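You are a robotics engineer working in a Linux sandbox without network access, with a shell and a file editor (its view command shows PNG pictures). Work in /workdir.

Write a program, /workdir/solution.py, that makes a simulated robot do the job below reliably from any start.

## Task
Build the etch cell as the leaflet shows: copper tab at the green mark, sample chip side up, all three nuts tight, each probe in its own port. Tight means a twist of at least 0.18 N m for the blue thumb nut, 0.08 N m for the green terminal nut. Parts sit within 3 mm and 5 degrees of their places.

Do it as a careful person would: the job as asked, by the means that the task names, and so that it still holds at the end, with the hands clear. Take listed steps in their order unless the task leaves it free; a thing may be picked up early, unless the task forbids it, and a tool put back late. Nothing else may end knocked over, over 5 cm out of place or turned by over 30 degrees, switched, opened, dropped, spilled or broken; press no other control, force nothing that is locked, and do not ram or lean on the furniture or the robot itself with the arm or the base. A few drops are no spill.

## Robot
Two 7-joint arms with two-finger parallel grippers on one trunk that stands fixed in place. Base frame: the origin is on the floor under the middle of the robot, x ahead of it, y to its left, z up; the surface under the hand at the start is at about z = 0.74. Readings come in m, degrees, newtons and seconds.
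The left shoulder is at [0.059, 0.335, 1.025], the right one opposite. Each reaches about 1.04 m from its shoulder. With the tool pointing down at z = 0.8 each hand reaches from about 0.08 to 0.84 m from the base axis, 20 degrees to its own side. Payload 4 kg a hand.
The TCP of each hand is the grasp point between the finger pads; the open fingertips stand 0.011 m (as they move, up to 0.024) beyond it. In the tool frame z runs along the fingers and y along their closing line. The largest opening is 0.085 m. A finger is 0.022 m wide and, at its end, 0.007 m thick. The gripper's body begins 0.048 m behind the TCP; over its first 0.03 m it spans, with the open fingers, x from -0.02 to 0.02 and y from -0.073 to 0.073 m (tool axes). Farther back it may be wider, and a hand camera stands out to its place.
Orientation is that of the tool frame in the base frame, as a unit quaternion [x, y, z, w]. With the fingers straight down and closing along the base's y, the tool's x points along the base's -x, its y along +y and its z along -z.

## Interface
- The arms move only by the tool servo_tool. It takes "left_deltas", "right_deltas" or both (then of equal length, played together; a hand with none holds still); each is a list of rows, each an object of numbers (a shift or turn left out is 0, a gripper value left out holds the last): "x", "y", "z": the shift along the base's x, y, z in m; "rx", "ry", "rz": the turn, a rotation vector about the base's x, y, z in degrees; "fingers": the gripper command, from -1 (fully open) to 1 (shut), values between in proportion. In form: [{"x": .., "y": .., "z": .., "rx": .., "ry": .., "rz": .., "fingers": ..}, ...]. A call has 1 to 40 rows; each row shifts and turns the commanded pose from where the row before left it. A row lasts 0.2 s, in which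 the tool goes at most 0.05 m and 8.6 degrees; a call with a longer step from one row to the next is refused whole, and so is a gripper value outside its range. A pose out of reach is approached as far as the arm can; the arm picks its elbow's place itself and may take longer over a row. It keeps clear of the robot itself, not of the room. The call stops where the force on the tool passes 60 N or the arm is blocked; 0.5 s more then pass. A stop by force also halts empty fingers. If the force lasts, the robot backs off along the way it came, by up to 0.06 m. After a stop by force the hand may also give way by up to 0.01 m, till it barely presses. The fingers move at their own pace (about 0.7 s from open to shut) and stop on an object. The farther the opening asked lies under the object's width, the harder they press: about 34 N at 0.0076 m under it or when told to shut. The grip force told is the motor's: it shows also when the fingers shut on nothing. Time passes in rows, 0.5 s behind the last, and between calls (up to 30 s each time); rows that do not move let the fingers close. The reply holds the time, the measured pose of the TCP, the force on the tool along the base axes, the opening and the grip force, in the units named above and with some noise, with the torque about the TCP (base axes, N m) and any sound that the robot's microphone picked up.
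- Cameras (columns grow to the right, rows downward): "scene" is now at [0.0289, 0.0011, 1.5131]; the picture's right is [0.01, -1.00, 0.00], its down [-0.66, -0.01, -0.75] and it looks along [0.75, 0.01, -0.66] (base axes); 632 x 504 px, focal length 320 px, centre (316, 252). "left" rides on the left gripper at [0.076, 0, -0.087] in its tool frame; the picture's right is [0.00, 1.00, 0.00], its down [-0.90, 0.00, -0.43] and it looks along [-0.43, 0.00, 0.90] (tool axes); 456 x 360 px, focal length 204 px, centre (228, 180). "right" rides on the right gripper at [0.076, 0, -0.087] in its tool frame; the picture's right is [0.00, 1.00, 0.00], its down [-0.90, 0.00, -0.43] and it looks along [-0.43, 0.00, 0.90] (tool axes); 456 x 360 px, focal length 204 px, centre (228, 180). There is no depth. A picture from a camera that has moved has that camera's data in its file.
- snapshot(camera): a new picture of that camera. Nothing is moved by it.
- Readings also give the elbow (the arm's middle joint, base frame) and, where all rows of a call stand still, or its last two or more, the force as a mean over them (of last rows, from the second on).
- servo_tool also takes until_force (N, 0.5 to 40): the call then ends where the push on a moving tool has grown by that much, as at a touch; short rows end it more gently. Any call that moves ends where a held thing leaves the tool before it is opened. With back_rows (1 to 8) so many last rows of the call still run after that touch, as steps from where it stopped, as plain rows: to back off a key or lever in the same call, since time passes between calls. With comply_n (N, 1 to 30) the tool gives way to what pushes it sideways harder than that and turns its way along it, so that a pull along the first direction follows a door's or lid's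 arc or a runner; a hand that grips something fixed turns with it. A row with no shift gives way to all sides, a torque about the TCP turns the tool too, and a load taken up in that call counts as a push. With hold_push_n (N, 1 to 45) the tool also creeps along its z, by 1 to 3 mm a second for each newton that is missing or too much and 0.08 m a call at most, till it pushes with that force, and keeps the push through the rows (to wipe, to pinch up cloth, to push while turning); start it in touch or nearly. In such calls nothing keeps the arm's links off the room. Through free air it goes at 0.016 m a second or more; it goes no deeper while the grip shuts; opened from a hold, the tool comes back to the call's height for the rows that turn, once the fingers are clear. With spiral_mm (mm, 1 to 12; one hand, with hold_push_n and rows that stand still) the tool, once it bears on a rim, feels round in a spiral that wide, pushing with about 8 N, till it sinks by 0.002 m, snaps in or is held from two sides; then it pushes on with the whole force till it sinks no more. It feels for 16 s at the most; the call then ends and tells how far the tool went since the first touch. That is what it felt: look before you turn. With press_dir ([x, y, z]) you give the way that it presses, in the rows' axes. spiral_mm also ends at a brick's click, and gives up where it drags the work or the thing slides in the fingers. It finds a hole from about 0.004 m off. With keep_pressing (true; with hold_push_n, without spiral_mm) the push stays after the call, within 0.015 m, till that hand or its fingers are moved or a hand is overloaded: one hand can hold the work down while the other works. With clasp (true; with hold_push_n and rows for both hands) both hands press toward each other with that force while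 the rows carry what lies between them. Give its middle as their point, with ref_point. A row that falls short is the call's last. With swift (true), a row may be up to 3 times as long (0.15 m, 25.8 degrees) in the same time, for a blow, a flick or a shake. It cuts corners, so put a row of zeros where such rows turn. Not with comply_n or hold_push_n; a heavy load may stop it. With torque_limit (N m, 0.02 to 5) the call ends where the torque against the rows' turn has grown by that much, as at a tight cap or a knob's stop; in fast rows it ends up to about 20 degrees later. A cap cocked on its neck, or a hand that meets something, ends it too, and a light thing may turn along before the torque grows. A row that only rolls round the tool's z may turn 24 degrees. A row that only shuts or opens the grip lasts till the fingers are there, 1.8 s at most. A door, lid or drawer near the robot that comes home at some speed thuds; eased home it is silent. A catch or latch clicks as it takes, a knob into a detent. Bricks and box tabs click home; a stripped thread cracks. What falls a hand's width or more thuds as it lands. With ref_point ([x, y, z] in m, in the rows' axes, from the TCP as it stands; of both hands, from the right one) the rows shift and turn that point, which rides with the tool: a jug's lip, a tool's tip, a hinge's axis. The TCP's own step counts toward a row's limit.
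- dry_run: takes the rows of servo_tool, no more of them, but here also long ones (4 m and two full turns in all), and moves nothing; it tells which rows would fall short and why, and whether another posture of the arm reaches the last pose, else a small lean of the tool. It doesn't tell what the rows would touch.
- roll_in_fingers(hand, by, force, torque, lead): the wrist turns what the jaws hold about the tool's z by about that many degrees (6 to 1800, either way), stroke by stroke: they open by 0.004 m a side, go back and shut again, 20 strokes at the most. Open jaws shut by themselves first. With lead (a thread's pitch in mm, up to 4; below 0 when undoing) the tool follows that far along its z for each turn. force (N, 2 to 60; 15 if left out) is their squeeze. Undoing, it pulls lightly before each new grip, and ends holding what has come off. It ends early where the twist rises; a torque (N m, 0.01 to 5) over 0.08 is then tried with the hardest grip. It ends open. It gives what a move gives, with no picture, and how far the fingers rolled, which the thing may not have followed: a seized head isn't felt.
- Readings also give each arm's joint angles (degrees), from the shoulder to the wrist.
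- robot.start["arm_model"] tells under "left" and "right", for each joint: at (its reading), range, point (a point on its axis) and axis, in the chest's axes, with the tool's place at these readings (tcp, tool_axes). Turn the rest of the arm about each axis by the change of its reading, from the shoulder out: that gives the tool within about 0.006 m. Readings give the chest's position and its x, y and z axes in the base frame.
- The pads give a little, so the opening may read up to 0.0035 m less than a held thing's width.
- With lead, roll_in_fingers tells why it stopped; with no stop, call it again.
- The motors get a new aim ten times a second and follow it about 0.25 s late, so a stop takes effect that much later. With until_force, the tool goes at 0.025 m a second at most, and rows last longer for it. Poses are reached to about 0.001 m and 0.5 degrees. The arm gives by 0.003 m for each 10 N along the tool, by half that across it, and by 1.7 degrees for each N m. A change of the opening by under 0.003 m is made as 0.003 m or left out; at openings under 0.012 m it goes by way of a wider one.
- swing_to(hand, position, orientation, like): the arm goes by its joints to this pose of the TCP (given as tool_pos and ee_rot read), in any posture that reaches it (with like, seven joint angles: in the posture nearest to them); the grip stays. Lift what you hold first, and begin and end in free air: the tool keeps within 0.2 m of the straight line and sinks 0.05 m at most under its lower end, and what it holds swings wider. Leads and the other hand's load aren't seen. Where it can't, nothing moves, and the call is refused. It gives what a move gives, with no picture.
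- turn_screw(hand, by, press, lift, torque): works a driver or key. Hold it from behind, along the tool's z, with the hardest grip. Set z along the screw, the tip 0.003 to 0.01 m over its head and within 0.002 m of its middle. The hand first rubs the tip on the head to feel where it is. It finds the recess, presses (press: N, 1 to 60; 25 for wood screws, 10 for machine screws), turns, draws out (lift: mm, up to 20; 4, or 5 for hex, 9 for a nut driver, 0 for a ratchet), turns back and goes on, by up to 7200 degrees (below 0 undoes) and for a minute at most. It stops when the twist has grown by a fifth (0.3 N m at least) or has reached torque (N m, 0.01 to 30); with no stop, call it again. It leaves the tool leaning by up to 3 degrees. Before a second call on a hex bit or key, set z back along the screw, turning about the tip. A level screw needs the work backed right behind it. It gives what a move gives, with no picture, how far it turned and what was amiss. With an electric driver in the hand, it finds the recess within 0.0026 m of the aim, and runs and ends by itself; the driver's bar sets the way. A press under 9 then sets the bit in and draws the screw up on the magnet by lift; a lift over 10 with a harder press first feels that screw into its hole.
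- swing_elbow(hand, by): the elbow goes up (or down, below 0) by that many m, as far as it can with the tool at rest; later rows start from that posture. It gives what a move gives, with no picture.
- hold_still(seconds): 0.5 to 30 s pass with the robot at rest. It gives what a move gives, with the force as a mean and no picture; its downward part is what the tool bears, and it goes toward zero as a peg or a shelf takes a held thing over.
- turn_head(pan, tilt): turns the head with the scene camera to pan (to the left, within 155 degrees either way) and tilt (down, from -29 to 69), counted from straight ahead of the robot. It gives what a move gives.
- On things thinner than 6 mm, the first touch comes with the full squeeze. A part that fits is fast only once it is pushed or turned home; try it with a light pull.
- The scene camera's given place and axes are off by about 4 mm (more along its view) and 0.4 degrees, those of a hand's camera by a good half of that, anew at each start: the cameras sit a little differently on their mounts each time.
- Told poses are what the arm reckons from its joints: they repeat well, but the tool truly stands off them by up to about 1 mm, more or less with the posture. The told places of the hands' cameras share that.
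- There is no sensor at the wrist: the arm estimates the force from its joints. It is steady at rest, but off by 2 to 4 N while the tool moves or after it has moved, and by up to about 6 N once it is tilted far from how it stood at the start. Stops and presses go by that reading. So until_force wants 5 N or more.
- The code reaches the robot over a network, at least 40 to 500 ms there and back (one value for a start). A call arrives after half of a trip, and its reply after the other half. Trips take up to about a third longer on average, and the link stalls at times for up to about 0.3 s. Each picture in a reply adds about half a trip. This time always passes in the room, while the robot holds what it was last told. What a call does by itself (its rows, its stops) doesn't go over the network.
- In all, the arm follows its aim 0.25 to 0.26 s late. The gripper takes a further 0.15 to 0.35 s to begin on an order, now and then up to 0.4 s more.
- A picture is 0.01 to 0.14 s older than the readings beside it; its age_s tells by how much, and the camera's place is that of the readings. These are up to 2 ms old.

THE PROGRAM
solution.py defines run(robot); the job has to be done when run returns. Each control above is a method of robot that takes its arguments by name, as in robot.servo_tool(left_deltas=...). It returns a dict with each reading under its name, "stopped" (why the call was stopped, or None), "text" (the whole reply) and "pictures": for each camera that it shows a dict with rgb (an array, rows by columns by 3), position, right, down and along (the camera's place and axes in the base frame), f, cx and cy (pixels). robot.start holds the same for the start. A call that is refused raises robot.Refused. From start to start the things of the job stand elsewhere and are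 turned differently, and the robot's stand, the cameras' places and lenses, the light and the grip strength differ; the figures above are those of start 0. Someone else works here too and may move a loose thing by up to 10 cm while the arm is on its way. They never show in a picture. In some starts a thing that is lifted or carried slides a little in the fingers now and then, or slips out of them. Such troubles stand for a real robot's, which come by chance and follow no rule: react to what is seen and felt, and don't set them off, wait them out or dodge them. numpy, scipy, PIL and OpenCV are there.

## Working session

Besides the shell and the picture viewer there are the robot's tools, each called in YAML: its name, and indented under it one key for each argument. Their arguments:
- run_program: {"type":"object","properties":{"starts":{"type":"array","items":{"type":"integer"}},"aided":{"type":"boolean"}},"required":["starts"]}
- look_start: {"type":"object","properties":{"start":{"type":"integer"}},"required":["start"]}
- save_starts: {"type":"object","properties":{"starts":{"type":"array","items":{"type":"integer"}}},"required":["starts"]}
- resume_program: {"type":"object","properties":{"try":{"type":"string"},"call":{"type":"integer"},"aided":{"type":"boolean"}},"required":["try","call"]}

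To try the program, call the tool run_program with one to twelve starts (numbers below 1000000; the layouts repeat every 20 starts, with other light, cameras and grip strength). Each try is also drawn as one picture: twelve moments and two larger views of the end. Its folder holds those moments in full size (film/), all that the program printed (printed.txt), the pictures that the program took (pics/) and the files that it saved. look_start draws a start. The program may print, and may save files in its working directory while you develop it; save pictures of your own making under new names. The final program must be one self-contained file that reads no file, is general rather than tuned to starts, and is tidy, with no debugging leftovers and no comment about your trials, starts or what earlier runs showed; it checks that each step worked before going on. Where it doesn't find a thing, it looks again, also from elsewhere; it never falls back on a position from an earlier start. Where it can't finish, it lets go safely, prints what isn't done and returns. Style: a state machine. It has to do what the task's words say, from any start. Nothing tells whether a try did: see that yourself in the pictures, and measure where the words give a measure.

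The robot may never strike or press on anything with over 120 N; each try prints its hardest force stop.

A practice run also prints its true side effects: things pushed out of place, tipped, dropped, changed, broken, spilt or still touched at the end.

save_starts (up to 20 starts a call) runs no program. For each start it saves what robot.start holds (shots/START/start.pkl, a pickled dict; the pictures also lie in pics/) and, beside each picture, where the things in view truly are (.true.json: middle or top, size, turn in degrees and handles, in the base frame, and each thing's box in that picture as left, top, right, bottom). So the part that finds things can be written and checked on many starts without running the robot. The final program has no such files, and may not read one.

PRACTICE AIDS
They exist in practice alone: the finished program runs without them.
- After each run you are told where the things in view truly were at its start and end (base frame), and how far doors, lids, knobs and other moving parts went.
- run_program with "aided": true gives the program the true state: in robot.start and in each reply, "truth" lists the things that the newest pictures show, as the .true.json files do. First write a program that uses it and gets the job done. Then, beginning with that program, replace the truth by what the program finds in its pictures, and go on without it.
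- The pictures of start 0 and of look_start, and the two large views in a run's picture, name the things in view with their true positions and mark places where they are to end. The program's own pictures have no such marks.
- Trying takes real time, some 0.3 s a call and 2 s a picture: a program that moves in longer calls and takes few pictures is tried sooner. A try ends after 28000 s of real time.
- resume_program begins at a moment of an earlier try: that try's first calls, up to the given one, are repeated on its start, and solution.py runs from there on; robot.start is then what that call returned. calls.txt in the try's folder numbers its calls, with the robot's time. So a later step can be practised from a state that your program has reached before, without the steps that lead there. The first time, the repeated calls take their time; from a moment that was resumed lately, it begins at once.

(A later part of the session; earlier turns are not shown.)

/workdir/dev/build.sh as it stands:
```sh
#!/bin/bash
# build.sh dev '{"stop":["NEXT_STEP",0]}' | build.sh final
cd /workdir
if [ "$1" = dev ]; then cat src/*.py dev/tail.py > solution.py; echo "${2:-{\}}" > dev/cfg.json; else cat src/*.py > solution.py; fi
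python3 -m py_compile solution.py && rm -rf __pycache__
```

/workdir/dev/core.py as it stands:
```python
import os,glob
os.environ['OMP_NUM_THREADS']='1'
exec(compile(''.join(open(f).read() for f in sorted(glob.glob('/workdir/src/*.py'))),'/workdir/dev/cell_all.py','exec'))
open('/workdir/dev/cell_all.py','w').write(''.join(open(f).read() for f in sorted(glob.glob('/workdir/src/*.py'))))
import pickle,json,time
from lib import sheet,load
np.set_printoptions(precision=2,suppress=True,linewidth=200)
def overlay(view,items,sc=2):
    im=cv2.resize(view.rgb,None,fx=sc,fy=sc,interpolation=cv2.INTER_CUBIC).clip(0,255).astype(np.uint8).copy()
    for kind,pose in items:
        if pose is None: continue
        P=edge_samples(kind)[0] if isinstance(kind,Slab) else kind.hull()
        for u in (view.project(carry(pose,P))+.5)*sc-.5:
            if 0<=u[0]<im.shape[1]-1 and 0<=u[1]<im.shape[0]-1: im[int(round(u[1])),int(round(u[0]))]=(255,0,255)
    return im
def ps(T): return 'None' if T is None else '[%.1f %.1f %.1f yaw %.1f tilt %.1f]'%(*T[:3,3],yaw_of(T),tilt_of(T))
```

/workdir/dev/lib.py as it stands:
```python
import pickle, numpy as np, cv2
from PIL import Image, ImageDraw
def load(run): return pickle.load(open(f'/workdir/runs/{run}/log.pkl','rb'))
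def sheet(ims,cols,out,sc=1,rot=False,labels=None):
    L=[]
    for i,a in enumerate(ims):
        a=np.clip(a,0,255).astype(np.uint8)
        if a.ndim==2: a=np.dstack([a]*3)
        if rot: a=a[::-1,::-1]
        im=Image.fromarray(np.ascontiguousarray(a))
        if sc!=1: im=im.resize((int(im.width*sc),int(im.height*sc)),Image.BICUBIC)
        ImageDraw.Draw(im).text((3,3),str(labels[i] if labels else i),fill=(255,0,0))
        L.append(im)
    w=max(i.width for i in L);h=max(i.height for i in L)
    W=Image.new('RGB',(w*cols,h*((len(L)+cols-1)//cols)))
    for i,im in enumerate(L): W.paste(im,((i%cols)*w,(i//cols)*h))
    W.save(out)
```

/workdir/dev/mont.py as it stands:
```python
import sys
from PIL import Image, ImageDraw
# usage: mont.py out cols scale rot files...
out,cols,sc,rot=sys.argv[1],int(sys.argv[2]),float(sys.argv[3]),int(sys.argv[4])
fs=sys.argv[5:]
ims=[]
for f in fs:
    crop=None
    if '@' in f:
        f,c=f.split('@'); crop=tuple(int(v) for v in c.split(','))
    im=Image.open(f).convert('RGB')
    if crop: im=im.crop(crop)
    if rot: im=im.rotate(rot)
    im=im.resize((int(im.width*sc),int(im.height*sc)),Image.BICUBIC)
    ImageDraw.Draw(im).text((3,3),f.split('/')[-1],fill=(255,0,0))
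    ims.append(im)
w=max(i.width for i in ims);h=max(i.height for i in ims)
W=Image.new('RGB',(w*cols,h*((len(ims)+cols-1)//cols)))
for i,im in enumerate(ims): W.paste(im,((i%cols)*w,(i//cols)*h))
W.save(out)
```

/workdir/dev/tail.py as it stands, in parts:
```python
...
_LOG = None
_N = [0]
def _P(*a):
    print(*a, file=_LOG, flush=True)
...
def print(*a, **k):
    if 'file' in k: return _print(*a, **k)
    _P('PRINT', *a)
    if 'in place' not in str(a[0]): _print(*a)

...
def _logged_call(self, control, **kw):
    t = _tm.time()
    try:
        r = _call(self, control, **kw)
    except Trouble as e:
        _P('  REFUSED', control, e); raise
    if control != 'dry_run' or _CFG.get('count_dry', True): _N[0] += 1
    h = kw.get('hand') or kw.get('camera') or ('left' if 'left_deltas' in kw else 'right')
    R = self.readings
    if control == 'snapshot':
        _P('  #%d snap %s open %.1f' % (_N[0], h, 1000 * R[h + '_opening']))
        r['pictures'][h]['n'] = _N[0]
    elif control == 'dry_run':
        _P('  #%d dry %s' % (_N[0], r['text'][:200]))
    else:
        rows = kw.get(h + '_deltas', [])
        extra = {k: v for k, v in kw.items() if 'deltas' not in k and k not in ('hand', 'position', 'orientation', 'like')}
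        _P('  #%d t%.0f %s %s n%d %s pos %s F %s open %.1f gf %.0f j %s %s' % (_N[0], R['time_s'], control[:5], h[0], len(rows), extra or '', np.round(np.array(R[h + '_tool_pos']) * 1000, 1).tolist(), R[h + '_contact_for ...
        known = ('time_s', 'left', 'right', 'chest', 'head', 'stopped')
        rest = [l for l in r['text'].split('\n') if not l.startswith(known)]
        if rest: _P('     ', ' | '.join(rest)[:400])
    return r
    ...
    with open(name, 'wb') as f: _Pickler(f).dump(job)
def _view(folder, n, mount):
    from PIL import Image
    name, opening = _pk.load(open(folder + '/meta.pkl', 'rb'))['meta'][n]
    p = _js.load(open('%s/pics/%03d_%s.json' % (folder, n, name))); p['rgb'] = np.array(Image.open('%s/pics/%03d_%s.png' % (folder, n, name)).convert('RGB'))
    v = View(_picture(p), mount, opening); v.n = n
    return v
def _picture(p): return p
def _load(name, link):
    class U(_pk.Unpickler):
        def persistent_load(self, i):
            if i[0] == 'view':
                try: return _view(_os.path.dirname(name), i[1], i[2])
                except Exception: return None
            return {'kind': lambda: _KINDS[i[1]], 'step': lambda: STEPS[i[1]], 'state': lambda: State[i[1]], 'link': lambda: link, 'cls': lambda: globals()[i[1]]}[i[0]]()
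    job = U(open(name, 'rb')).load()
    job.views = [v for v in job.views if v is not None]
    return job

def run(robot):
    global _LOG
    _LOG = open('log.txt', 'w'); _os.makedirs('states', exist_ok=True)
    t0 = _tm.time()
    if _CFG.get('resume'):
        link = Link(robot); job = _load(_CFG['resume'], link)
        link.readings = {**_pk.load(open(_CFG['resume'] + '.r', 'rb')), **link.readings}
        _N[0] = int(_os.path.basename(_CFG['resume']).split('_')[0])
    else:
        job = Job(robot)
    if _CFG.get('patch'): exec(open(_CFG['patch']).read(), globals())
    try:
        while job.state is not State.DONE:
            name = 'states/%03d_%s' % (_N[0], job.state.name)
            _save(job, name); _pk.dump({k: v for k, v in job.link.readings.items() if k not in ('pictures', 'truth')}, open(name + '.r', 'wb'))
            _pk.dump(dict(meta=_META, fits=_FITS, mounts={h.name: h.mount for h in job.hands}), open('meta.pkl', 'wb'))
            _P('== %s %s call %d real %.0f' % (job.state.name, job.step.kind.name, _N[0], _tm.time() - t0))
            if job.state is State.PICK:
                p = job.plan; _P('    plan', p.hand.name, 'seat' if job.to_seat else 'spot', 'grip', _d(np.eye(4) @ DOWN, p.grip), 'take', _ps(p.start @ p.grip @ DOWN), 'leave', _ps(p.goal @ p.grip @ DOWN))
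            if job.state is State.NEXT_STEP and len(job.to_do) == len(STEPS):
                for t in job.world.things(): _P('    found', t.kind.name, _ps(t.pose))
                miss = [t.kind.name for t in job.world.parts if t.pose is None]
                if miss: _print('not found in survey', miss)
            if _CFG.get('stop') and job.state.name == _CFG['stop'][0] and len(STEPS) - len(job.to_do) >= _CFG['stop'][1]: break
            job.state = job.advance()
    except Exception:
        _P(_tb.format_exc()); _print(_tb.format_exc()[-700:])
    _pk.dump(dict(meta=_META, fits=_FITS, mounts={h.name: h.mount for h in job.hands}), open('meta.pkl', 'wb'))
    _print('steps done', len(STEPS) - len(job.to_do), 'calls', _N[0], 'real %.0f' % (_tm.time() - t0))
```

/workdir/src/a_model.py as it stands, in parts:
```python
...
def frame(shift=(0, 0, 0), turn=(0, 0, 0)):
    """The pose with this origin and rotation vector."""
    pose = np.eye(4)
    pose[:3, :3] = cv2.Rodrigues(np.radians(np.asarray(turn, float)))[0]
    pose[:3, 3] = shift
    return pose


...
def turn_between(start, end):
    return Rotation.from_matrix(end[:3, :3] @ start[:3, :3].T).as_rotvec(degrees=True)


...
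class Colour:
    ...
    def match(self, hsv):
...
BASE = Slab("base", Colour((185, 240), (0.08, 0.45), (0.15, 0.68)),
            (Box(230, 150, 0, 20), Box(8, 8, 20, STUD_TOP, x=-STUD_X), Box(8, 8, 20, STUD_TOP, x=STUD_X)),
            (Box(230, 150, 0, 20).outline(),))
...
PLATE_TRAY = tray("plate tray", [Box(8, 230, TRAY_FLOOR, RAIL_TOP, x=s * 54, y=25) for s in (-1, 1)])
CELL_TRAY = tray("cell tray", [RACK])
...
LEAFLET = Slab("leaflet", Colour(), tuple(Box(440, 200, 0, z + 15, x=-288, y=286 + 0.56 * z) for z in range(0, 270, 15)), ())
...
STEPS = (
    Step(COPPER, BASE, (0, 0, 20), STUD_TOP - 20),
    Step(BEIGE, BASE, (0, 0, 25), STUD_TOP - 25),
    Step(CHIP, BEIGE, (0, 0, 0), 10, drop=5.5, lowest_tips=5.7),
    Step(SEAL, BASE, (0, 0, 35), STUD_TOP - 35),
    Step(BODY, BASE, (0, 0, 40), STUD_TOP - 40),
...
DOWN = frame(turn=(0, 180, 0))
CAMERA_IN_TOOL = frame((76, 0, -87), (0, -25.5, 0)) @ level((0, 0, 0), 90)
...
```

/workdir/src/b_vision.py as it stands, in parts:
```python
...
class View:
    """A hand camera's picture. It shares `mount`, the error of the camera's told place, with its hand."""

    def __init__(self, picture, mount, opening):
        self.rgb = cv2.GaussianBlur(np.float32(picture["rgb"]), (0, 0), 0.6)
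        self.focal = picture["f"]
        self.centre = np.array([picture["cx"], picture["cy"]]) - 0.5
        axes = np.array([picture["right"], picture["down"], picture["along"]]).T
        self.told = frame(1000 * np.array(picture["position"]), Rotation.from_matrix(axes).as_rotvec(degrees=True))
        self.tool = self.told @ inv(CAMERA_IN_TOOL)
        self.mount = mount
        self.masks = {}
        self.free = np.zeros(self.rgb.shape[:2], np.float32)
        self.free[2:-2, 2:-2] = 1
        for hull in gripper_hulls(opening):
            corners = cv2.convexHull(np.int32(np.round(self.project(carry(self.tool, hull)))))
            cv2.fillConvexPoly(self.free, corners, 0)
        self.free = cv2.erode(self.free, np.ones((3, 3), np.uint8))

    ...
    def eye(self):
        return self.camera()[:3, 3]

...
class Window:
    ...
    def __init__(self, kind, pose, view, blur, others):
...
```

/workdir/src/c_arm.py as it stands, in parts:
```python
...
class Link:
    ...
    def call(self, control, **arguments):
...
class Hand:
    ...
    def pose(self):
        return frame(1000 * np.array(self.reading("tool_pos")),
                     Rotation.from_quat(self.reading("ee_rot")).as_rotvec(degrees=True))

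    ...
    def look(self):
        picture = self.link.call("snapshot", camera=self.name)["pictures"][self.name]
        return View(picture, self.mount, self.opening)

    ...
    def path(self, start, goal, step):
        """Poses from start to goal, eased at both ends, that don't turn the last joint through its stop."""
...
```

```bash
cd /workdir; cut -c1-210 runs/006_start0/log.txt | grep -v "^  #.*snap"; tail -2 runs/006_start0/calls.txt
```

```text
== SURVEY copper plate call 0 real 0
  #1 t3 swing l n0  pos [419.9, 519.8, 980.3] F [0.3, -0.5, -0.9] open 85.0 gf 0 j [-53, 20, -35, 97, 13, 65, 104] 
  #2 t6 swing r n0  pos [420.0, -520.6, 980.6] F [0.7, -0.1, 0.3] open 85.0 gf 0 j [-65, 26, -54, 97, 22, 68, 95] 
  #3 t7 servo l n1  pos [420.3, 519.3, 980.1] F [0.2, -0.3, -1.2] open 85.0 gf 0 j [-53, 20, -35, 97, 13, 65, 104] 
  #4 t11 servo l n18  pos [539.8, 39.9, 949.9] F [-1.4, 1.4, -0.8] open 85.0 gf 0 j [11, 44, -39, 68, 27, 76, 71] 
  #6 t14 servo l n8  pos [639.8, 190.4, 949.9] F [-2.1, -3.5, 0.5] open 85.0 gf 0 j [-1, 47, -34, 58, 25, 80, 76] 
  #8 t16 servo l n7  pos [539.7, 330.4, 950.0] F [0.5, -1.5, 0.6] open 85.0 gf 0 j [-22, 32, -35, 86, 20, 67, 73] 
  #10 t18 servo l n7  pos [640.3, 449.7, 949.7] F [-0.4, -1.9, -0.2] open 85.0 gf 0 j [-24, 46, -29, 59, 21, 79, 78] 
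    slab base [5, 7, 9, 11] q1.00 [641.6 -30.5 738.0 y89.5 t0.0] d(1.48 0.41 -2.02 | 0.0 0.0 1.5)
    slab base [5, 7, 9, 11] q0.64 [642.0 -106.0 736.6 y89.3 t0.0] d(2.24 -7.90 -3.38 | 0.0 0.0 1.3)
    slab base [5, 7, 9, 11] q0.30 [733.5 -35.3 737.0 y85.3 t0.0] d(1.85 -11.38 -2.97 | 0.0 0.0 1.3)
    slab base [5, 7, 9, 11] q0.44 [642.5 58.5 738.2 y89.4 t0.0] d(2.47 -0.40 -1.83 | 0.0 0.0 1.4)
  #12 t25 servo l n21  pos [642.2, -31.0, 897.3] F [-1.1, 1.5, 1.1] open 85.0 gf 0 j [22, 66, -43, 29, 39, 91, 138] 
  #14 t29 servo l n15  pos [641.0, -30.9, 898.6] F [0.2, 0.2, -0.7] open 85.0 gf 0 j [24, 64, -36, 30, 32, 89, 71] 
  #16 t33 servo l n15  pos [641.9, -31.0, 897.6] F [-1.1, -1.3, 1.3] open 85.0 gf 0 j [26, 64, -25, 29, 22, 88, 3] 
  #18 t37 servo l n15  pos [641.7, -31.0, 898.2] F [-0.5, 0.8, -0.7] open 85.0 gf 0 j [27, 63, -18, 29, 16, 88, -64] 
    calibrate [ 1.16  1.   -1.39  0.14 -0.01 -0.11] [640.5 -30.0 739.6 y-90.6 t0.0] q0.98
  #20 t47 swing l n0  pos [420.0, 520.1, 980.0] F [0.2, 0.0, -1.4] open 85.0 gf 0 j [-54, 21, -35, 97, 13, 65, 104] 
  #21 t48 servo r n1  pos [420.5, -519.8, 980.4] F [-0.3, 0.5, -0.1] open 85.0 gf 0 j [-65, 26, -53, 97, 22, 68, 95] 
  #22 t52 servo r n18  pos [540.0, -40.4, 949.4] F [0.6, -0.7, 0.9] open 85.0 gf 0 j [8, 47, -49, 68, 35, 79, 66] 
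  #24 t54 servo r n7  pos [639.6, -190.5, 950.2] F [0.0, 0.1, 0.1] open 85.0 gf 0 j [-5, 50, -46, 58, 34, 83, 71] 
  #26 t57 servo r n7  pos [540.1, -329.5, 950.3] F [-0.1, -0.2, -0.4] open 85.0 gf 0 j [-28, 36, -48, 86, 28, 69, 66] 
  #28 t59 servo r n7  pos [639.6, -449.6, 949.4] F [0.0, 0.3, 0.1] open 85.0 gf 0 j [-29, 49, -42, 59, 31, 81, 72] 
    slab base [5, 7, 9, 11, 23, 25, 27, 29] q0.73 [638.5 -31.6 737.4 y88.9 t0.0] d(0.44 -0.46 -2.59 | 0.0 0.0 0.9)
    slab base [5, 7, 9, 11, 23, 25, 27, 29] q0.19 [687.4 23.8 742.5 y8.4 t0.0] d(1.35 -0.37 2.52 | 0.0 0.0 0.4)
    slab base [5, 7, 9, 11, 23, 25, 27, 29] q0.41 [636.6 -118.4 737.7 y89.1 t0.0] d(1.65 -2.55 -2.27 | 0.0 0.0 1.1)
    slab base [5, 7, 9, 11, 23, 25, 27, 29] q0.30 [737.8 -34.7 736.8 y87.1 t0.0] d(6.09 -7.18 -3.16 | 0.0 0.0 3.1)
  #30 t66 servo r n20  pos [638.9, -31.1, 897.7] F [1.0, 0.6, -0.1] open 85.0 gf 0 j [11, 63, -55, 45, 47, 87, 129] 
  #32 t70 servo r n15  pos [638.2, -31.1, 898.2] F [1.0, 0.6, 0.9] open 85.0 gf 0 j [13, 60, -44, 46, 38, 83, 63] 
  #34 t74 servo r n15  pos [638.2, -31.1, 897.1] F [0.2, 0.3, -0.2] open 85.0 gf 0 j [16, 58, -32, 45, 27, 81, -1] 
  #36 t78 servo r n15  pos [638.6, -31.2, 896.5] F [0.5, 0.2, -0.6] open 85.0 gf 0 j [20, 56, -20, 46, 17, 79, -67] 
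    calibrate [ 2.84  0.59 -1.14  0.07  0.07 -0.  ] [640.8 -30.2 739.1 y-90.6 t0.0] q0.99
    slab plate tray [5, 7, 9, 11, 23, 25, 27, 29] q0.87 [640.9 234.2 740.0 y-90.0 t0.0] d(-2.30 2.78 0.00 | 0.0 0.0 2.0)
    slab cell tray [5, 7, 9, 11, 23, 25, 27, 29] q0.84 [641.8 -295.5 740.0 y-89.8 t0.0] d(-0.68 3.81 0.00 | 0.0 0.0 2.2)
    slab cell tray [5, 7, 9, 11, 23, 25, 27, 29] q0.59 [798.3 -297.1 740.0 y-91.7 t0.0] d(-2.92 0.16 0.00 | 0.0 0.0 0.3)
    slab plate tray [5, 7, 9, 11, 23, 25, 27, 29] q0.59 [856.0 235.0 740.0 y-89.6 t0.0] d(-7.04 1.73 0.00 | 0.0 0.0 2.4)
    slab copper plate [5, 7, 9, 11, 23, 25, 27, 29] q1.00 [595.8 234.4 755.9 y-90.0 t0.5] d(1.68 1.74 3.91 | 0.5 -0.1 -2.0)
    slab copper plate [5, 7, 9, 11, 23, 25, 27, 29] q0.59 [595.8 217.5 756.1 y-90.0 t0.4] d(-1.59 1.71 4.14 | 0.4 -0.2 2.0)
    slab copper plate [5, 7, 9, 11, 23, 25, 27, 29] q0.61 [595.7 258.2 756.0 y-90.0 t2.1] d(-2.30 1.60 3.98 | -2.0 -0.8 1.9)
    slab copper plate [5, 7, 9, 11, 23, 25, 27, 29] q0.26 [610.1 222.8 758.7 y-104.4 t4.2] d(1.12 0.38 6.72 | 4.2 0.5 -0.4)
    slab beige sample plate [5, 7, 9, 11, 23, 25, 27, 29] q1.00 [673.0 234.6 755.8 y90.0 t1.1] d(-1.32 1.01 3.76 | -1.1 -0.1 -2.0)
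    slab beige sample plate [5, 7, 9, 11, 23, 25, 27, 29] q0.53 [673.4 263.8 754.8 y89.8 t2.8] d(-4.18 0.75 2.76 | -2.7 0.9 -2.2)
    slab beige sample plate [5, 7, 9, 11, 23, 25, 27, 29] q0.57 [673.1 195.5 755.6 y90.0 t2.0] d(-4.35 -3.26 3.62 | -2.0 0.1 2.0)
    slab beige sample plate [5, 7, 9, 11, 23, 25, 27, 29] q0.52 [673.4 182.4 755.0 y90.5 t2.4] d(6.54 4.35 2.96 | -2.1 -1.0 -1.5)
    slab black seal plate [5, 7, 9, 11, 23, 25, 27, 29] q0.86 [750.7 234.5 756.1 y89.8 t0.4] d(-1.37 3.39 4.08 | 0.3 0.3 -2.2)
    slab black seal plate [5, 7, 9, 11, 23, 25, 27, 29] q0.62 [751.8 256.0 752.3 y88.0 t8.0] d(-0.09 -1.81 0.33 | -6.9 4.1 -3.8)
    slab black seal plate [5, 7, 9, 11, 23, 25, 27, 29] q0.57 [750.5 212.6 756.0 y92.7 t4.0] d(0.71 3.51 4.04 | 0.4 -4.0 0.7)
    slab black seal plate [5, 7, 9, 11, 23, 25, 27, 29] q0.48 [772.6 -290.6 746.3 y90.5 t0.5] d(-2.72 -2.46 -5.74 | -0.4 -0.2 -1.5)
    slab white cell body [5, 7, 9, 11, 23, 25, 27, 29] q0.96 [686.1 -295.7 748.9 y89.9 t0.4] d(0.27 -0.16 -3.13 | -0.3 0.3 -2.1)
    slab white cell body [5, 7, 9, 11, 23, 25, 27, 29] q0.48 [841.8 -154.8 748.9 y92.4 t4.1] d(1.25 0.18 -3.11 | 2.6 -3.1 0.5)
    slab white cell body [5, 7, 9, 11, 23, 25, 27, 29] q0.41 [809.9 -58.5 755.9 y84.7 t1.8] d(1.36 4.17 3.88 | 0.1 -1.8 -3.3)
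    slab white cell body [5, 7, 9, 11, 23, 25, 27, 29] q0.40 [820.4 -153.8 744.2 y93.4 t4.7] d(-2.05 -6.36 -7.82 | 2.1 -4.2 1.5)
    slab grey lid [5, 7, 9, 11, 23, 25, 27, 29] q0.99 [596.2 -233.9 747.7 y90.0 t0.1] d(-1.99 -2.14 -4.25 | -0.1 0.0 -2.0)
    slab grey lid [5, 7, 9, 11, 23, 25, 27, 29] q0.73 [596.2 -211.2 747.9 y90.0 t1.0] d(-3.37 1.46 -4.13 | -0.3 1.0 6.0)
    slab grey lid [5, 7, 9, 11, 23, 25, 27, 29] q0.59 [596.1 -256.9 748.4 y90.0 t1.2] d(-0.73 1.96 -3.56 | 0.2 1.1 -6.0)
    slab grey lid [5, 7, 9, 11, 23, 25, 27, 29] q0.51 [730.8 716.5 739.7 y87.1 t1.8] d(16.63 -4.22 -12.30 | -1.1 1.5 -0.9)
    any purple chip sample [7, 5] q0.97 [526.2 154.1 749.8 y0.0 t0.0] d(0.33 0.55 -0.17 | 0.0 0.0 0.0)
    any orange ring [29, 27, 25] q0.97 [598.2 -333.0 747.8 y0.0 t0.0] d(0.19 -2.37 -4.72 | 0.0 0.0 0.0)
    any orange ring [29, 27, 25] q0.98 [601.4 -379.7 748.2 y0.0 t0.0] d(0.37 -2.62 -4.28 | 0.0 0.0 0.0)
    any blue thumb nut [27, 25] q0.93 [507.9 -273.4 767.0 y0.0 t175.9] d(1.12 1.85 22.47 | 176.0 0.0 1.1)
    any blue thumb nut [29, 27] q0.98 [536.3 -381.9 746.4 y0.0 t0.0] d(1.16 0.85 1.85 | 0.0 0.0 0.0)
    any green terminal nut [9, 11, 7] q0.95 [485.0 324.7 741.9 y-0.0 t27.8] d(3.51 -0.08 -2.57 | -5.4 -27.3 -1.3)
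    round red probe [23] q0.00 [761.9 -229.6 750.0 y0.0 t0.0] d(-1.75 -0.55 0.00 | 0.0 0.0 0.0)
    round red probe [27] q0.00 [763.0 -273.5 750.0 y0.0 t0.0] d(-0.78 -0.43 0.00 | 0.0 0.0 0.0)
    round red probe [27, 25] q0.84 [761.7 -317.2 750.0 y0.0 t0.0] d(-2.24 -0.15 0.00 | 0.0 0.0 0.0)
    round red probe [29, 27, 25] q0.00 [761.9 -361.6 750.0 y0.0 t0.0] d(-2.11 -0.51 0.00 | 0.0 0.0 0.0)
    round blue probe [23] q0.68 [762.0 -229.7 750.0 y0.0 t0.0] d(-1.60 -0.59 0.00 | 0.0 0.0 0.0)
    round blue probe [27] q0.00 [763.0 -273.5 750.0 y0.0 t0.0] d(-0.78 -0.43 0.00 | 0.0 0.0 0.0)
    round blue probe [29, 27, 25] q0.00 [761.9 -361.6 750.0 y0.0 t0.0] d(-2.11 -0.51 0.00 | 0.0 0.0 0.0)
    round yellow probe [27] q0.86 [763.0 -273.5 750.0 y0.0 t0.0] d(-0.81 -0.45 0.00 | 0.0 0.0 0.0)
    round yellow probe [29, 27, 25] q0.08 [761.9 -361.6 750.0 y0.0 t0.0] d(-2.11 -0.51 0.00 | 0.0 0.0 0.0)
    round black probe [29, 27, 25] q0.47 [760.7 -361.6 750.0 y0.0 t0.0] d(-3.30 -0.51 0.00 | 0.0 0.0 0.0)
== NEXT_STEP copper plate call 37 real 93
    found base [640.8 -30.2 739.1 y-90.6 t0.0]
    found plate tray [640.9 234.2 740.0 y-90.0 t0.0]
    found cell tray [641.8 -295.5 740.0 y-89.8 t0.0]
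    found leaflet [641.8 -295.5 740.0 y-89.8 t0.0]
    found copper plate [595.7 234.4 756.0 y-90.0 t0.0]
    found beige sample plate [672.9 234.6 756.0 y90.0 t0.0]
    found purple chip sample [526.2 154.1 748.0 y0.0 t0.0]
    found black seal plate [750.7 234.5 756.0 y89.8 t0.0]
    found white cell body [686.0 -295.6 748.0 y89.9 t0.0]
    found orange ring [598.2 -333.0 748.0 y0.0 t0.0]
    found orange ring [601.4 -379.7 748.0 y0.0 t0.0]
    found blue thumb nut [508.0 -274.1 764.0 y0.0 t180.0]
    found blue thumb nut [536.3 -381.9 748.0 y0.0 t0.0]
    found green terminal nut [485.0 324.7 741.9 y-0.0 t27.8]
    found grey lid [596.2 -233.9 748.0 y90.0 t0.0]
    found red probe [761.7 -317.2 750.0 y0.0 t0.0]
    found blue probe [762.0 -229.7 750.0 y0.0 t0.0]
    found black probe [760.7 -361.6 750.0 y0.0 t0.0]
    found yellow probe [763.0 -273.5 750.0 y0.0 t0.0]
== LOCATE copper plate call 37 real 93
  #38 t105 swing r n0  pos [420.2, -519.8, 979.9] F [-0.1, 0.7, 0.2] open 85.0 gf 0 j [-66, 26, -55, 97, 23, 68, 94] 
  #39 t106 servo l n1  pos [420.0, 520.1, 980.0] F [-0.4, 0.0, -0.8] open 85.0 gf 0 j [-54, 21, -35, 97, 13, 65, 104] 
  #40 t110 servo l n14  pos [647.6, 239.4, 890.0] F [-1.5, 0.4, -0.6] open 85.0 gf 0 j [-5, 50, -31, 64, 24, 71, 76] 
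  #42 t112 servo l n5  pos [548.7, 258.7, 891.0] F [-0.6, -1.6, 1.2] open 85.0 gf 0 j [-12, 38, -33, 89, 23, 59, 73] 
    slab copper plate [41, 43] q1.00 [595.6 234.4 755.2 y-90.0 t0.6] d(-0.01 -0.15 -0.76 | -0.5 0.3 -0.0)
== CHOOSE copper plate call 43 real 124
  #44 dry every row is in reach
== PICK copper plate call 44 real 125
    plan left seat grip (27.00 -0.00 -23.62 | -0.0 -0.0 -180.0) take [595.7 261.4 779.6 y90.0 t0.0] leave [641.0 -3.2 782.7 y89.4 t0.0]
  #45 t114 servo l n1  pos [548.9, 258.6, 891.2] F [-1.0, -1.5, 0.8] open 46.4 gf 0 j [-11, 38, -33, 89, 23, 59, 73] 
  #46 t116 servo l n7  pos [596.2, 261.6, 810.8] F [-0.8, -1.1, 1.0] open 46.4 gf 0 j [-7, 48, -26, 83, 24, 53, 64] 
    slab copper plate [47] q0.96 [595.3 234.5 756.0 y-90.0 t0.0] d(-0.17 -0.37 0.00 | 0.0 0.0 0.0)
  #48 t118 servo l n7 {'until_force': 7.0} pos [595.3, 261.4, 785.9] F [-0.2, -0.1, 1.2] open 46.4 gf 0 j [-7, 50, -25, 84, 25, 50, 63] 
  #49 t120 servo l n5 {'until_force': 7.0} pos [595.4, 261.9, 779.8] F [-0.2, -0.4, 1.1] open 46.4 gf 0 j [-7, 51, -25, 85, 25, 49, 63] 
  #50 t122 servo l n1  pos [595.2, 261.8, 779.8] F [0.5, 0.1, 1.1] open 35.9 gf 34 j [-7, 51, -25, 85, 26, 49, 62] 
  #51 t124 servo l n7  pos [595.3, 261.6, 834.7] F [0.1, -0.6, -4.8] open 35.9 gf 34 j [-8, 46, -27, 83, 23, 55, 64] 
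    slab copper plate [52] q1.00 [595.8 234.6 809.7 y-89.9 t0.4] d(-0.53 -0.05 -0.66 | -0.6 0.4 -0.2)
== ALIGN copper plate call 52 real 139
  #53 t129 servo l n19  pos [639.8, -3.4, 869.6] F [-0.6, 0.5, -3.7] open 35.9 gf 34 j [21, 60, -26, 43, 22, 78, 51] 
    slab copper plate [54] q0.91 [640.2 -30.6 845.4 y-90.4 t0.4] d(0.18 -0.02 0.04 | -0.3 0.2 -0.0)
    slab base [54] q0.96 [640.3 -30.2 739.2 y-90.6 t0.0] d(0.00 -0.51 0.08 | 0.0 0.0 0.0)
  #55 t131 servo l n6 {'until_force': 7.0} pos [640.5, -2.6, 847.3] F [-1.5, -0.6, -2.1] open 35.9 gf 33 j [21, 61, -25, 46, 23, 74, 50] 
    slab copper plate [56] q0.99 [641.6 -30.0 823.5 y-90.4 t0.3] d(-0.09 0.01 -0.06 | -0.1 0.1 0.0)
    slab base [56] q0.91 [640.3 -30.2 739.3 y-90.6 t0.0] d(0.00 0.01 0.13 | 0.0 0.0 -0.0)
  #57 t133 servo l n1 {'until_force': 7.0} pos [639.9, -3.4, 845.5] F [-0.6, -1.0, -2.7] open 35.9 gf 34 j [21, 61, -25, 46, 23, 74, 50] 
    slab copper plate [58] q1.00 [640.3 -30.7 821.5 y-90.4 t0.1] d(-0.04 -0.00 -0.06 | -0.0 -0.0 0.0)
    slab base [58] q0.92 [640.3 -30.2 739.5 y-90.6 t0.0] d(-0.00 0.01 0.23 | 0.0 0.0 -0.0)
== INSERT copper plate call 58 real 152
  #59 t135 servo l n9 {'until_force': 7.0} pos [640.5, -3.2, 834.9] F [-0.4, -1.9, -0.9] open 35.9 gf 34 j [21, 62, -25, 47, 23, 73, 50] 
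    slab copper plate [60] q0.99 [641.0 -30.3 810.7 y-90.5 t0.2] d(0.05 0.02 -0.03 | -0.0 -0.0 -0.0)
  #61 t140 servo l n17 {'until_force': 9} pos [640.0, -2.6, 786.6] F [-0.2, -0.1, -2.0] open 35.9 gf 34 j [21, 64, -24, 50, 24, 67, 48] 
  #62 t141 servo l n3 {'until_force': 7.0} pos [640.3, -3.2, 785.5] F [-0.9, 3.1, -0.1] open 35.9 gf 34 j [21, 65, -24, 49, 23, 68, 49] 
  #63 t142 servo l n1  pos [640.5, -3.7, 785.2] F [-0.1, 0.7, 1.0] open 46.4 gf 0 j [21, 64, -24, 50, 24, 67, 49] 
  #64 t144 servo l n4 {'until_force': 7.0} pos [640.5, -3.9, 797.1] F [-2.3, -0.2, -1.3] open 46.8 gf 0 j [21, 64, -24, 49, 23, 68, 49] 
== CHECK copper plate call 64 real 167
  #65 t146 servo l n4  pos [640.2, -3.9, 870.6] F [-0.8, -1.7, -1.8] open 46.8 gf 0 j [21, 59, -25, 44, 22, 77, 51] 
  #66 t147 servo l n1  pos [640.3, -3.7, 870.4] F [-0.7, -1.8, -1.8] open 85.0 gf 0 j [21, 59, -25, 44, 22, 77, 51] 
    slab base [67] q0.96 [640.3 -29.6 739.3 y-90.6 t0.0] d(-0.59 0.02 -0.20 | 0.0 0.0 -0.0)
    slab copper plate [67] q0.98 [640.9 -30.5 760.6 y-90.6 t0.1] d(0.86 0.61 1.29 | 0.1 0.1 -0.1)
PRINT copper plate: in place
== NEXT_STEP beige sample plate call 67 real 170
66 147.0 s servo_tool
67 147.2 s snapshot
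```

```bash
cd /workdir/dev; cat > t7.py <<'E'
from core import *
for s in range(0,20,2):
    r=pickle.load(open(f'../shots/{s}/start.pkl','rb')); out=[]
    for h in('left','right'):
        v=View(r['pictures'][h],np.zeros(6),85)
        T=frame(1000*np.array(r[h+'_tool_pos']),Rotation.from_quat(r[h+'_ee_rot']).as_rotvec(degrees=True))
        d=inv(T)@v.tool; out+=[d[:3,3],turn_between(np.eye(4),d),v.focal]
    print(s,*out)
E
python3 t7.py; cd ..; python3 dev/mont.py pics/a.png 3 1 180 runs/006_start0/pics/0{47,52,56,60,67,13}_left.png
```

```text
0 [-0.78 -0.13 -0.07] [ 0.1  -0.06 -0.09] 204.3 [-0.95 -0.93  0.37] [ 0.06  0.02 -0.04] 204.3
2 [-0.54  0.11 -0.15] [ 0.1  -0.08  0.03] 204.3 [-1.3   1.29  0.53] [ 0.04 -0.02 -0.07] 204.3
4 [-0.22  0.62 -0.12] [ 0.01 -0.13 -0.12] 204.3 [0.21 1.44 0.13] [-0.08 -0.01 -0.09] 204.3
6 [-0.4  -0.88  0.1 ] [0.03 0.   0.03] 204.3 [ 0.18 -1.79  0.58] [ 0.02 -0.01 -0.03] 204.3
8 [ 0.1  -0.57  0.09] [ 0.01  0.06 -0.11] 204.3 [ 1.14 -0.9   0.45] [ 0.07  0.08 -0.03] 204.3
10 [-0.31 -0.56 -0.05] [-0.07  0.08  0.13] 204.3 [ 0.01 -1.92  0.61] [-0.11  0.12  0.14] 204.3
12 [ 0.23  0.53 -0.19] [ 0.02  0.04 -0.04] 204.3 [0.25 1.72 0.64] [-0.02  0.03  0.01] 204.3
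14 [-0.75 -0.51  0.04] [0.03 0.03 0.08] 204.3 [-1.32 -0.86  0.49] [-0.03  0.03  0.11] 204.3
16 [ 0.31 -0.22  0.08] [-0.07  0.14 -0.06] 204.3 [ 1.43 -0.72  0.33] [-0.09  0.14 -0.03] 204.3
18 [ 0.58  0.26 -0.13] [0.06 0.05 0.08] 204.3 [0.89 0.94 0.8 ] [0.07 0.04 0.02] 204.3Traceback (most recent call last):
  File "/workdir/dev/mont.py", line 11, in <module>
    im=Image.open(f).convert('RGB')
       ~~~~~~~~~~^^^
    fp = builtins.open(filename, "rb")
FileNotFoundError: [Errno 2] No such file or directory: 'runs/006_start0/pics/047_left.png'
```

View /workdir/pics/a.png

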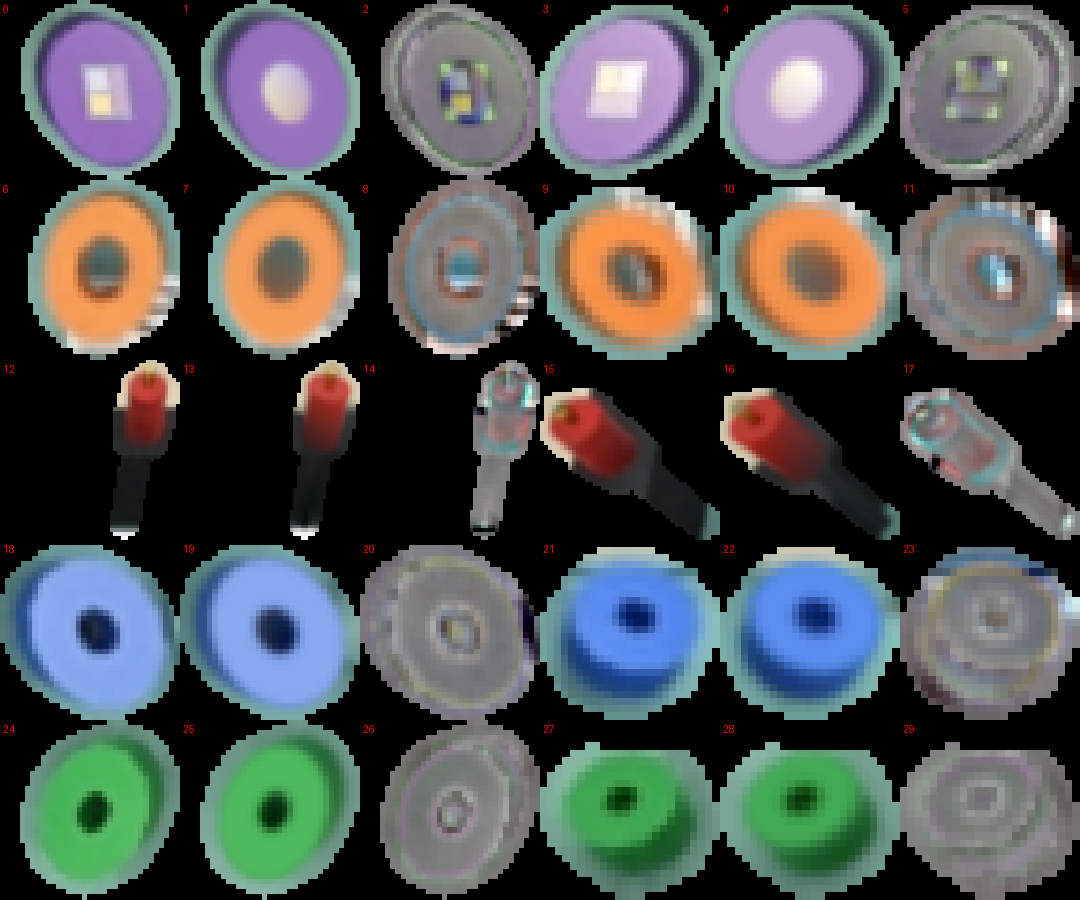

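```bash
cd /workdir/dev; cat > t7.py <<'E'
from core import *
for run in ('004_start2','004_start7'):
    L=load(run)
    for l in L[:43:4]:
        r=l['r']; h=l['cam']
        v=View(l['pic'],np.zeros(6),85)
        T=frame(1000*np.array(r[h+'_tool_pos']),Rotation.from_quat(r[h+'_ee_rot']).as_rotvec(degrees=True))
        d=inv(T)@v.tool; print(h,ps(T@DOWN),d[:3,3],turn_between(np.eye(4),d))
E
python3 t7.py; ls ../runs/006_start0/pics | tr '\n' ' '
```

```text
left [645.7 268.7 930.0 yaw -0.1 tilt 0.4] [-0.15  0.26 -0.36] [-0.07 -0.31 -0.06]
left [644.9 269.2 930.1 yaw 90.2 tilt 0.2] [-0.71 -0.25  0.48] [ 0.08  0.06 -0.01]
left [645.2 269.8 923.2 yaw -41.2 tilt 0.4] [-0.07  0.73 -0.19] [-0.09  0.01 -0.02]
left [643.8 260.8 886.3 yaw -43.5 tilt 0.3] [0.14 0.46 0.08] [ 0.03 -0.03 -0.01]
left [673.0 -34.6 906.7 yaw 65.4 tilt 0.7] [-0.55  0.15  0.08] [0.1  0.06 0.04]
left [419.9 299.4 799.4 yaw 0.1 tilt 0.3] [-0.78  0.38 -0.24] [ 0.02 -0.07  0.07]
left [419.9 299.4 799.5 yaw 0.1 tilt 0.3] [-0.78  0.38 -0.14] [ 0.02 -0.07  0.06]
right [645.3 -294.5 928.6 yaw 0.0 tilt 0.3] [-1.14  0.73 -0.05] [ 0.03 -0.3  -0.05]
right [644.1 -294.9 909.6 yaw 40.2 tilt 0.2] [-1.64  0.33  0.62] [ 0.13 -0.07  0.02]
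right [645.1 -294.8 929.7 yaw -45.4 tilt 0.1] [-0.13  1.09  0.41] [ 0.09 -0.04 -0.14]
right [525.6 -232.8 789.5 yaw -0.5 tilt 49.9] [-0.4   1.88  0.71] [ 0.16 -0.03 -0.04]
left [652.4 305.2 929.2 yaw 0.0 tilt 0.2] [-0.39  0.12 -0.68] [-0.1  -0.29 -0.06]
left [653.0 305.6 929.4 yaw 90.3 tilt 0.3] [-0.16  0.02 -0.78] [0.07 0.01 0.13]
left [652.5 306.6 914.5 yaw -37.3 tilt 0.3] [-0.36 -0.19  0.16] [-0.04  0.01 -0.07]
left [651.9 305.7 909.8 yaw -37.8 tilt 0.2] [-0.23 -0.5   0.46] [-0.04 -0.03 -0.06]
left [657.6 24.1 929.7 yaw 90.2 tilt 0.3] [-0.22  0.09  0.31] [ 0.   -0.06  0.04]
left [420.3 299.7 800.2 yaw -0.0 tilt 0.4] [-0.1  -0.15 -0.24] [ 0.    0.01 -0.01]
left [420.3 299.7 800.3 yaw -0.0 tilt 0.4] [-0.1  -0.14 -0.14] [-0.    0.01 -0.  ]
right [645.1 -244.9 929.4 yaw 0.0 tilt 0.1] [ 0.69 -0.03 -0.9 ] [-0.05 -0.19 -0.06]
right [644.6 -245.1 860.4 yaw 45.2 tilt 0.4] [0.7  0.7  0.38] [ 0.1  -0.04 -0.08]
right [644.4 -245.0 929.7 yaw -44.9 tilt 0.1] [ 0.19 -0.88 -0.22] [-0.05 -0.06 -0.06]
right [525.1 -183.2 790.3 yaw 0.1 tilt 49.8] [ 0.91 -0.02 -0.93] [ 0.1  -0.11 -0.09]
000_left.json 000_left.png 000_right.json 000_right.png 000_scene.json 000_scene.png 007_left.json 007_left.png 009_left.json 009_left.png 012_left.json 012_left.png 014_left.json 014_left.png 017_left.json 017_left.png 019_left.json 019_left.png 022_left.json 022_left.png 024_left.json 024_left.png 030_right.json 030_right.png 032_right.json 032_right.png 034_right.json 034_right.png 037_right.json 037_right.png 040_right.json 040_right.png 042_right.json 042_right.png 045_right.json 045_right.png 047_right.json 047_right.png 052_left.json 052_left.png 055_left.json 055_left.png 059_left.json 059_left.png 065_left.json 065_left.png 068_left.json 068_left.png 070_left.json 070_left.png 072_left.json 072_left.png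 074_left.json 074_left.png 082_left.json 082_left.png 
```

```bash
cd /workdir; df -h . | tail -1; python3 - <<'E'
p='src/b_vision.py'; s=open(p).read()
s=s.replace("def __init__(self, picture, mount, opening):","def __init__(self, picture, tcp, mount, opening):")
s=s.replace('''        self.told = frame(1000 * np.array(picture["position"]), Rotation.from_matrix(axes).as_rotvec(degrees=True))
        self.tool = self.told @ inv(CAMERA_IN_TOOL)
''','''        self.tool = frame(tcp, Rotation.from_matrix(axes @ CAMERA_IN_TOOL[:3, :3].T).as_rotvec(degrees=True))
        self.told = self.tool @ CAMERA_IN_TOOL
''')
open(p,'w').write(s)
p='src/c_arm.py'; s=open(p).read()
s=s.replace('''        picture = self.link.call("snapshot", camera=self.name)["pictures"][self.name]
        return View(picture, self.mount, self.opening)''','''        """Lets the arm settle and takes a picture."""
        self.link.call("hold_still", seconds=0.5)
        picture = self.link.call("snapshot", camera=self.name)["pictures"][self.name]
        return View(picture, self.pose[:3, 3], self.mount, self.opening)''')
open(p,'w').write(s)
p='dev/tail.py'; s=open(p).read()
s=s.replace('''        _P('  #%d snap %s open %.1f' % (_N[0], h, 1000 * R[h + '_opening']))
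        r['pictures'][h]['n'] = _N[0]
''','''        p = dict(r['pictures'][h]); cv2.imwrite('views/%03d.png' % _N[0], p.pop('rgb')[..., ::-1])
        _pk.dump((p, 1000 * np.array(R[h + '_tool_pos']), h, 1000 * R[h + '_opening']), open('views/%03d.pkl' % _N[0], 'wb'))
    elif control == 'hold_still' and kw['seconds'] == 0.5:
        h = _LAST[0]; _P('  #%d hold %s F %s' % (_N[0], np.round(np.array(R[h + '_tool_pos']) * 1000, 1).tolist(), R.get(h + '_mean force')))
''')
s=s.replace("_N = [0]\n","_N = [0]; _LAST = ['left']\n").replace("        rows = kw.get(h + '_deltas', [])\n","        rows = kw.get(h + '_deltas', []); _LAST[0] = h\n")
a=s.index("def _view("); b=s.index("def _load(")
s=s[:a]+'''def _view(folder, n, mount):
    p, tcp, name, opening = _pk.load(open('%s/views/%03d.pkl' % (folder, n), 'rb'))
    p['rgb'] = cv2.imread('%s/views/%03d.png' % (folder, n))[..., ::-1]
    v = View(p, tcp, mount, opening); v.n = n
    return v
'''+s[b:]
s=s.replace("_view(_os.path.dirname(name), i[1], i[2])","_view(_os.path.dirname(_os.path.dirname(name)), i[1], i[2])")
s=s.replace("_os.makedirs('states', exist_ok=True)","_os.makedirs('states', exist_ok=True); _os.makedirs('views', exist_ok=True)")
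open(p,'w').write(s)
p='dev/core.py'; s=open(p).read()
s+='''
import sys
def rundir(n): return sorted(glob.glob('/workdir/runs/%03d_*'%n))[0] if isinstance(n,int) else glob.glob('/workdir/runs/'+n+'*')[0]
def meta(run): return pickle.load(open(rundir(run)+'/meta.pkl','rb'))
def getview(run,n,M=None):
    d=rundir(run); p,tcp,name,opening=pickle.load(open('%s/views/%03d.pkl'%(d,n),'rb'))
    p['rgb']=cv2.imread('%s/views/%03d.png'%(d,n))[...,::-1]
    v=View(p,tcp,(M or meta(run))['mounts'][name],opening); v.n=n; v.raw=p['rgb']; return v
KINDS={k.name:k for k in [BASE,PLATE_TRAY,CELL_TRAY,LEAFLET]+[s.kind for s in STEPS]}
'''
open(p,'w').write(s)
E
cat > dev/show.py <<'E'
# show.py RUN cols scale n[,crop]... : views with the last fits drawn (rotated 180); crop 'c' = centre half
from core import *
run=sys.argv[1]; run=int(run) if run.isdigit() else run; M=meta(run); ims=[]; sc=float(sys.argv[3])
for a in sys.argv[4:]:
    n=int(a.rstrip('cn')); v=getview(run,n,M); last={}
    for name,k,ns,G,P,q in M['fits']:
        if n in ns and (q>.3 or k not in last): last[k]=P
    v.rgb=np.float32(v.raw)
    if 'c' in a:
        im=overlay(v,[] if 'n' in a else [(KINDS[k],P) for k,P in last.items()],2*sc); h,w=im.shape[:2]; im=im[h//6:h//6+h//2,w//4:w*3//4]
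    else: im=overlay(v,[] if 'n' in a else [(KINDS[k],P) for k,P in last.items()],sc)
    ims.append(im)
sheet(ims,int(sys.argv[2]),'/workdir/pics/a.png',1,True,sys.argv[4:])
E
cat > dev/lg.sh <<'E'
#!/bin/bash
# lg.sh RUN from_call to_call : part of the log
f=$(ls -d /workdir/runs/$1* | head -1)/log.txt
awk -v a=$2 -v b=${3:-99999} '{ if (match($0,/^  #[0-9]+/)) n=substr($1,2)+0; if (n>=a && n<=b) print }' $f | grep -v " hold " | sed "s/{'until_force': \([0-9]*\)[.0]*}/u\1/; s/servo //; s/, /,/g; s/ j \[[^]]*\]//; s/the force on the tool changed by as much as was asked.*/force/" | cut -c1-${4:-170}
E
chmod +x dev/lg.sh
dev/build.sh dev '{}'; python3 dev/mont.py pics/a.png 3 1 180 runs/006_start0/pics/0{59,65,70,74,82,17}_left.png
```

```text
/dev/vda        252G  1.5G   80G   2% /
```

View /workdir/pics/a.png

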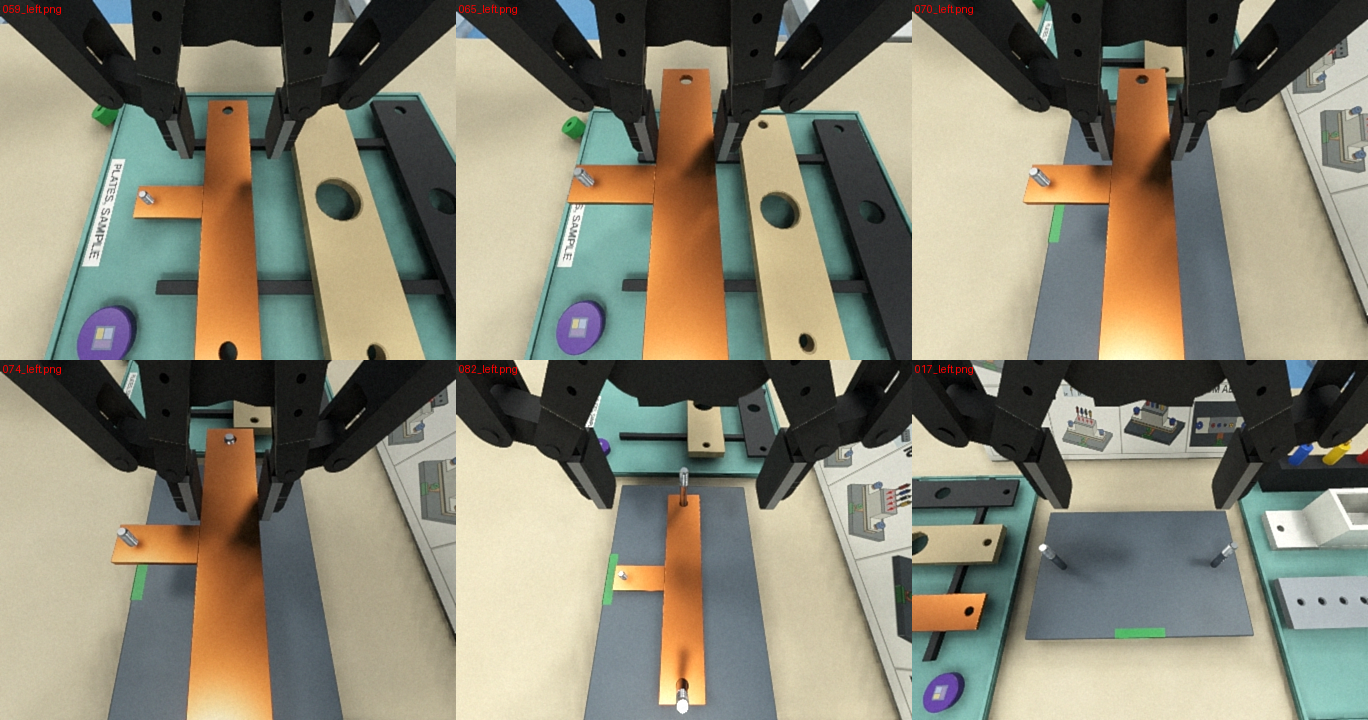

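run_program:
  starts: [2]

```text
start 2: the program ran to its end; ended at 27 s after 15 calls; force stops 0; side effects: none; picture: runs/007_start2/film.png
truly, at the start (base frame, m): etch cell base middle [0.676, -0.035, 0.779], turned -85.0 degrees; copper contact plate middle [0.564, 0.269, 0.765], turned -90.0 degrees; beige sample plate middle [0.665, 0.269, 0.761], turned -90.0 degrees; purple chip sample middle [0.518, 0.189, 0.753], turned -90.0 degrees; black seal plate middle [0.743, 0.27, 0.758], turned -90.0 degrees; white cell body middle [0.685, -0.295, 0.775], turned -90.0 degrees; orange spacer ring middle [0.509, -0.259, 0.75], turned 151.0 degrees; orange spacer ring middle [0.611, -0.389, 0.75], turned 65.0 degrees; grey cell lid middle [0.595, -0.233, 0.756], turned -90.0 degrees; red counter electrode middle [0.762, -0.317, 0.787], turned -90.0 degrees; blue reference electrode middle [0.762, -0.229, 0.787], turned -90.0 degrees; black heat probe middle [0.762, -0.361, 0.787], turned -90.0 degrees; yellow gas tube middle [0.762, -0.273, 0.787], turned -90.0 degrees; blue thumb nut middle [0.535, -0.323, 0.756], turned 90.0 degrees; blue thumb nut middle [0.559, -0.39, 0.756], turned 135.0 degrees; green terminal nut middle [0.518, 0.349, 0.756], turned 90.0 degrees
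truly, at the end (base frame, m): etch cell base middle [0.676, -0.035, 0.779], turned -85.0 degrees; copper contact plate middle [0.564, 0.269, 0.765], turned -90.0 degrees; beige sample plate middle [0.665, 0.269, 0.761], turned -90.0 degrees; purple chip sample middle [0.518, 0.189, 0.753], turned -90.0 degrees; black seal plate middle [0.743, 0.27, 0.758], turned -90.0 degrees; white cell body middle [0.685, -0.295, 0.775], turned -90.0 degrees; orange spacer ring middle [0.509, -0.259, 0.75], turned 151.0 degrees; orange spacer ring middle [0.611, -0.389, 0.75], turned 65.0 degrees; grey cell lid middle [0.595, -0.233, 0.756], turned -90.0 degrees; blue thumb nut middle [0.535, -0.323, 0.756], turned 90.0 degrees; blue thumb nut middle [0.559, -0.39, 0.756], turned 135.0 degrees; green terminal nut middle [0.518, 0.349, 0.756], turned 90.0 degrees; plate parts board middle [0.633, 0.269, 0.748], turned -90.0 degrees; probe parts board middle [0.64, -0.295, 0.767], turned -90.0 degrees
copper plate: the base was not seen
steps done 0 calls 15 real 19
```

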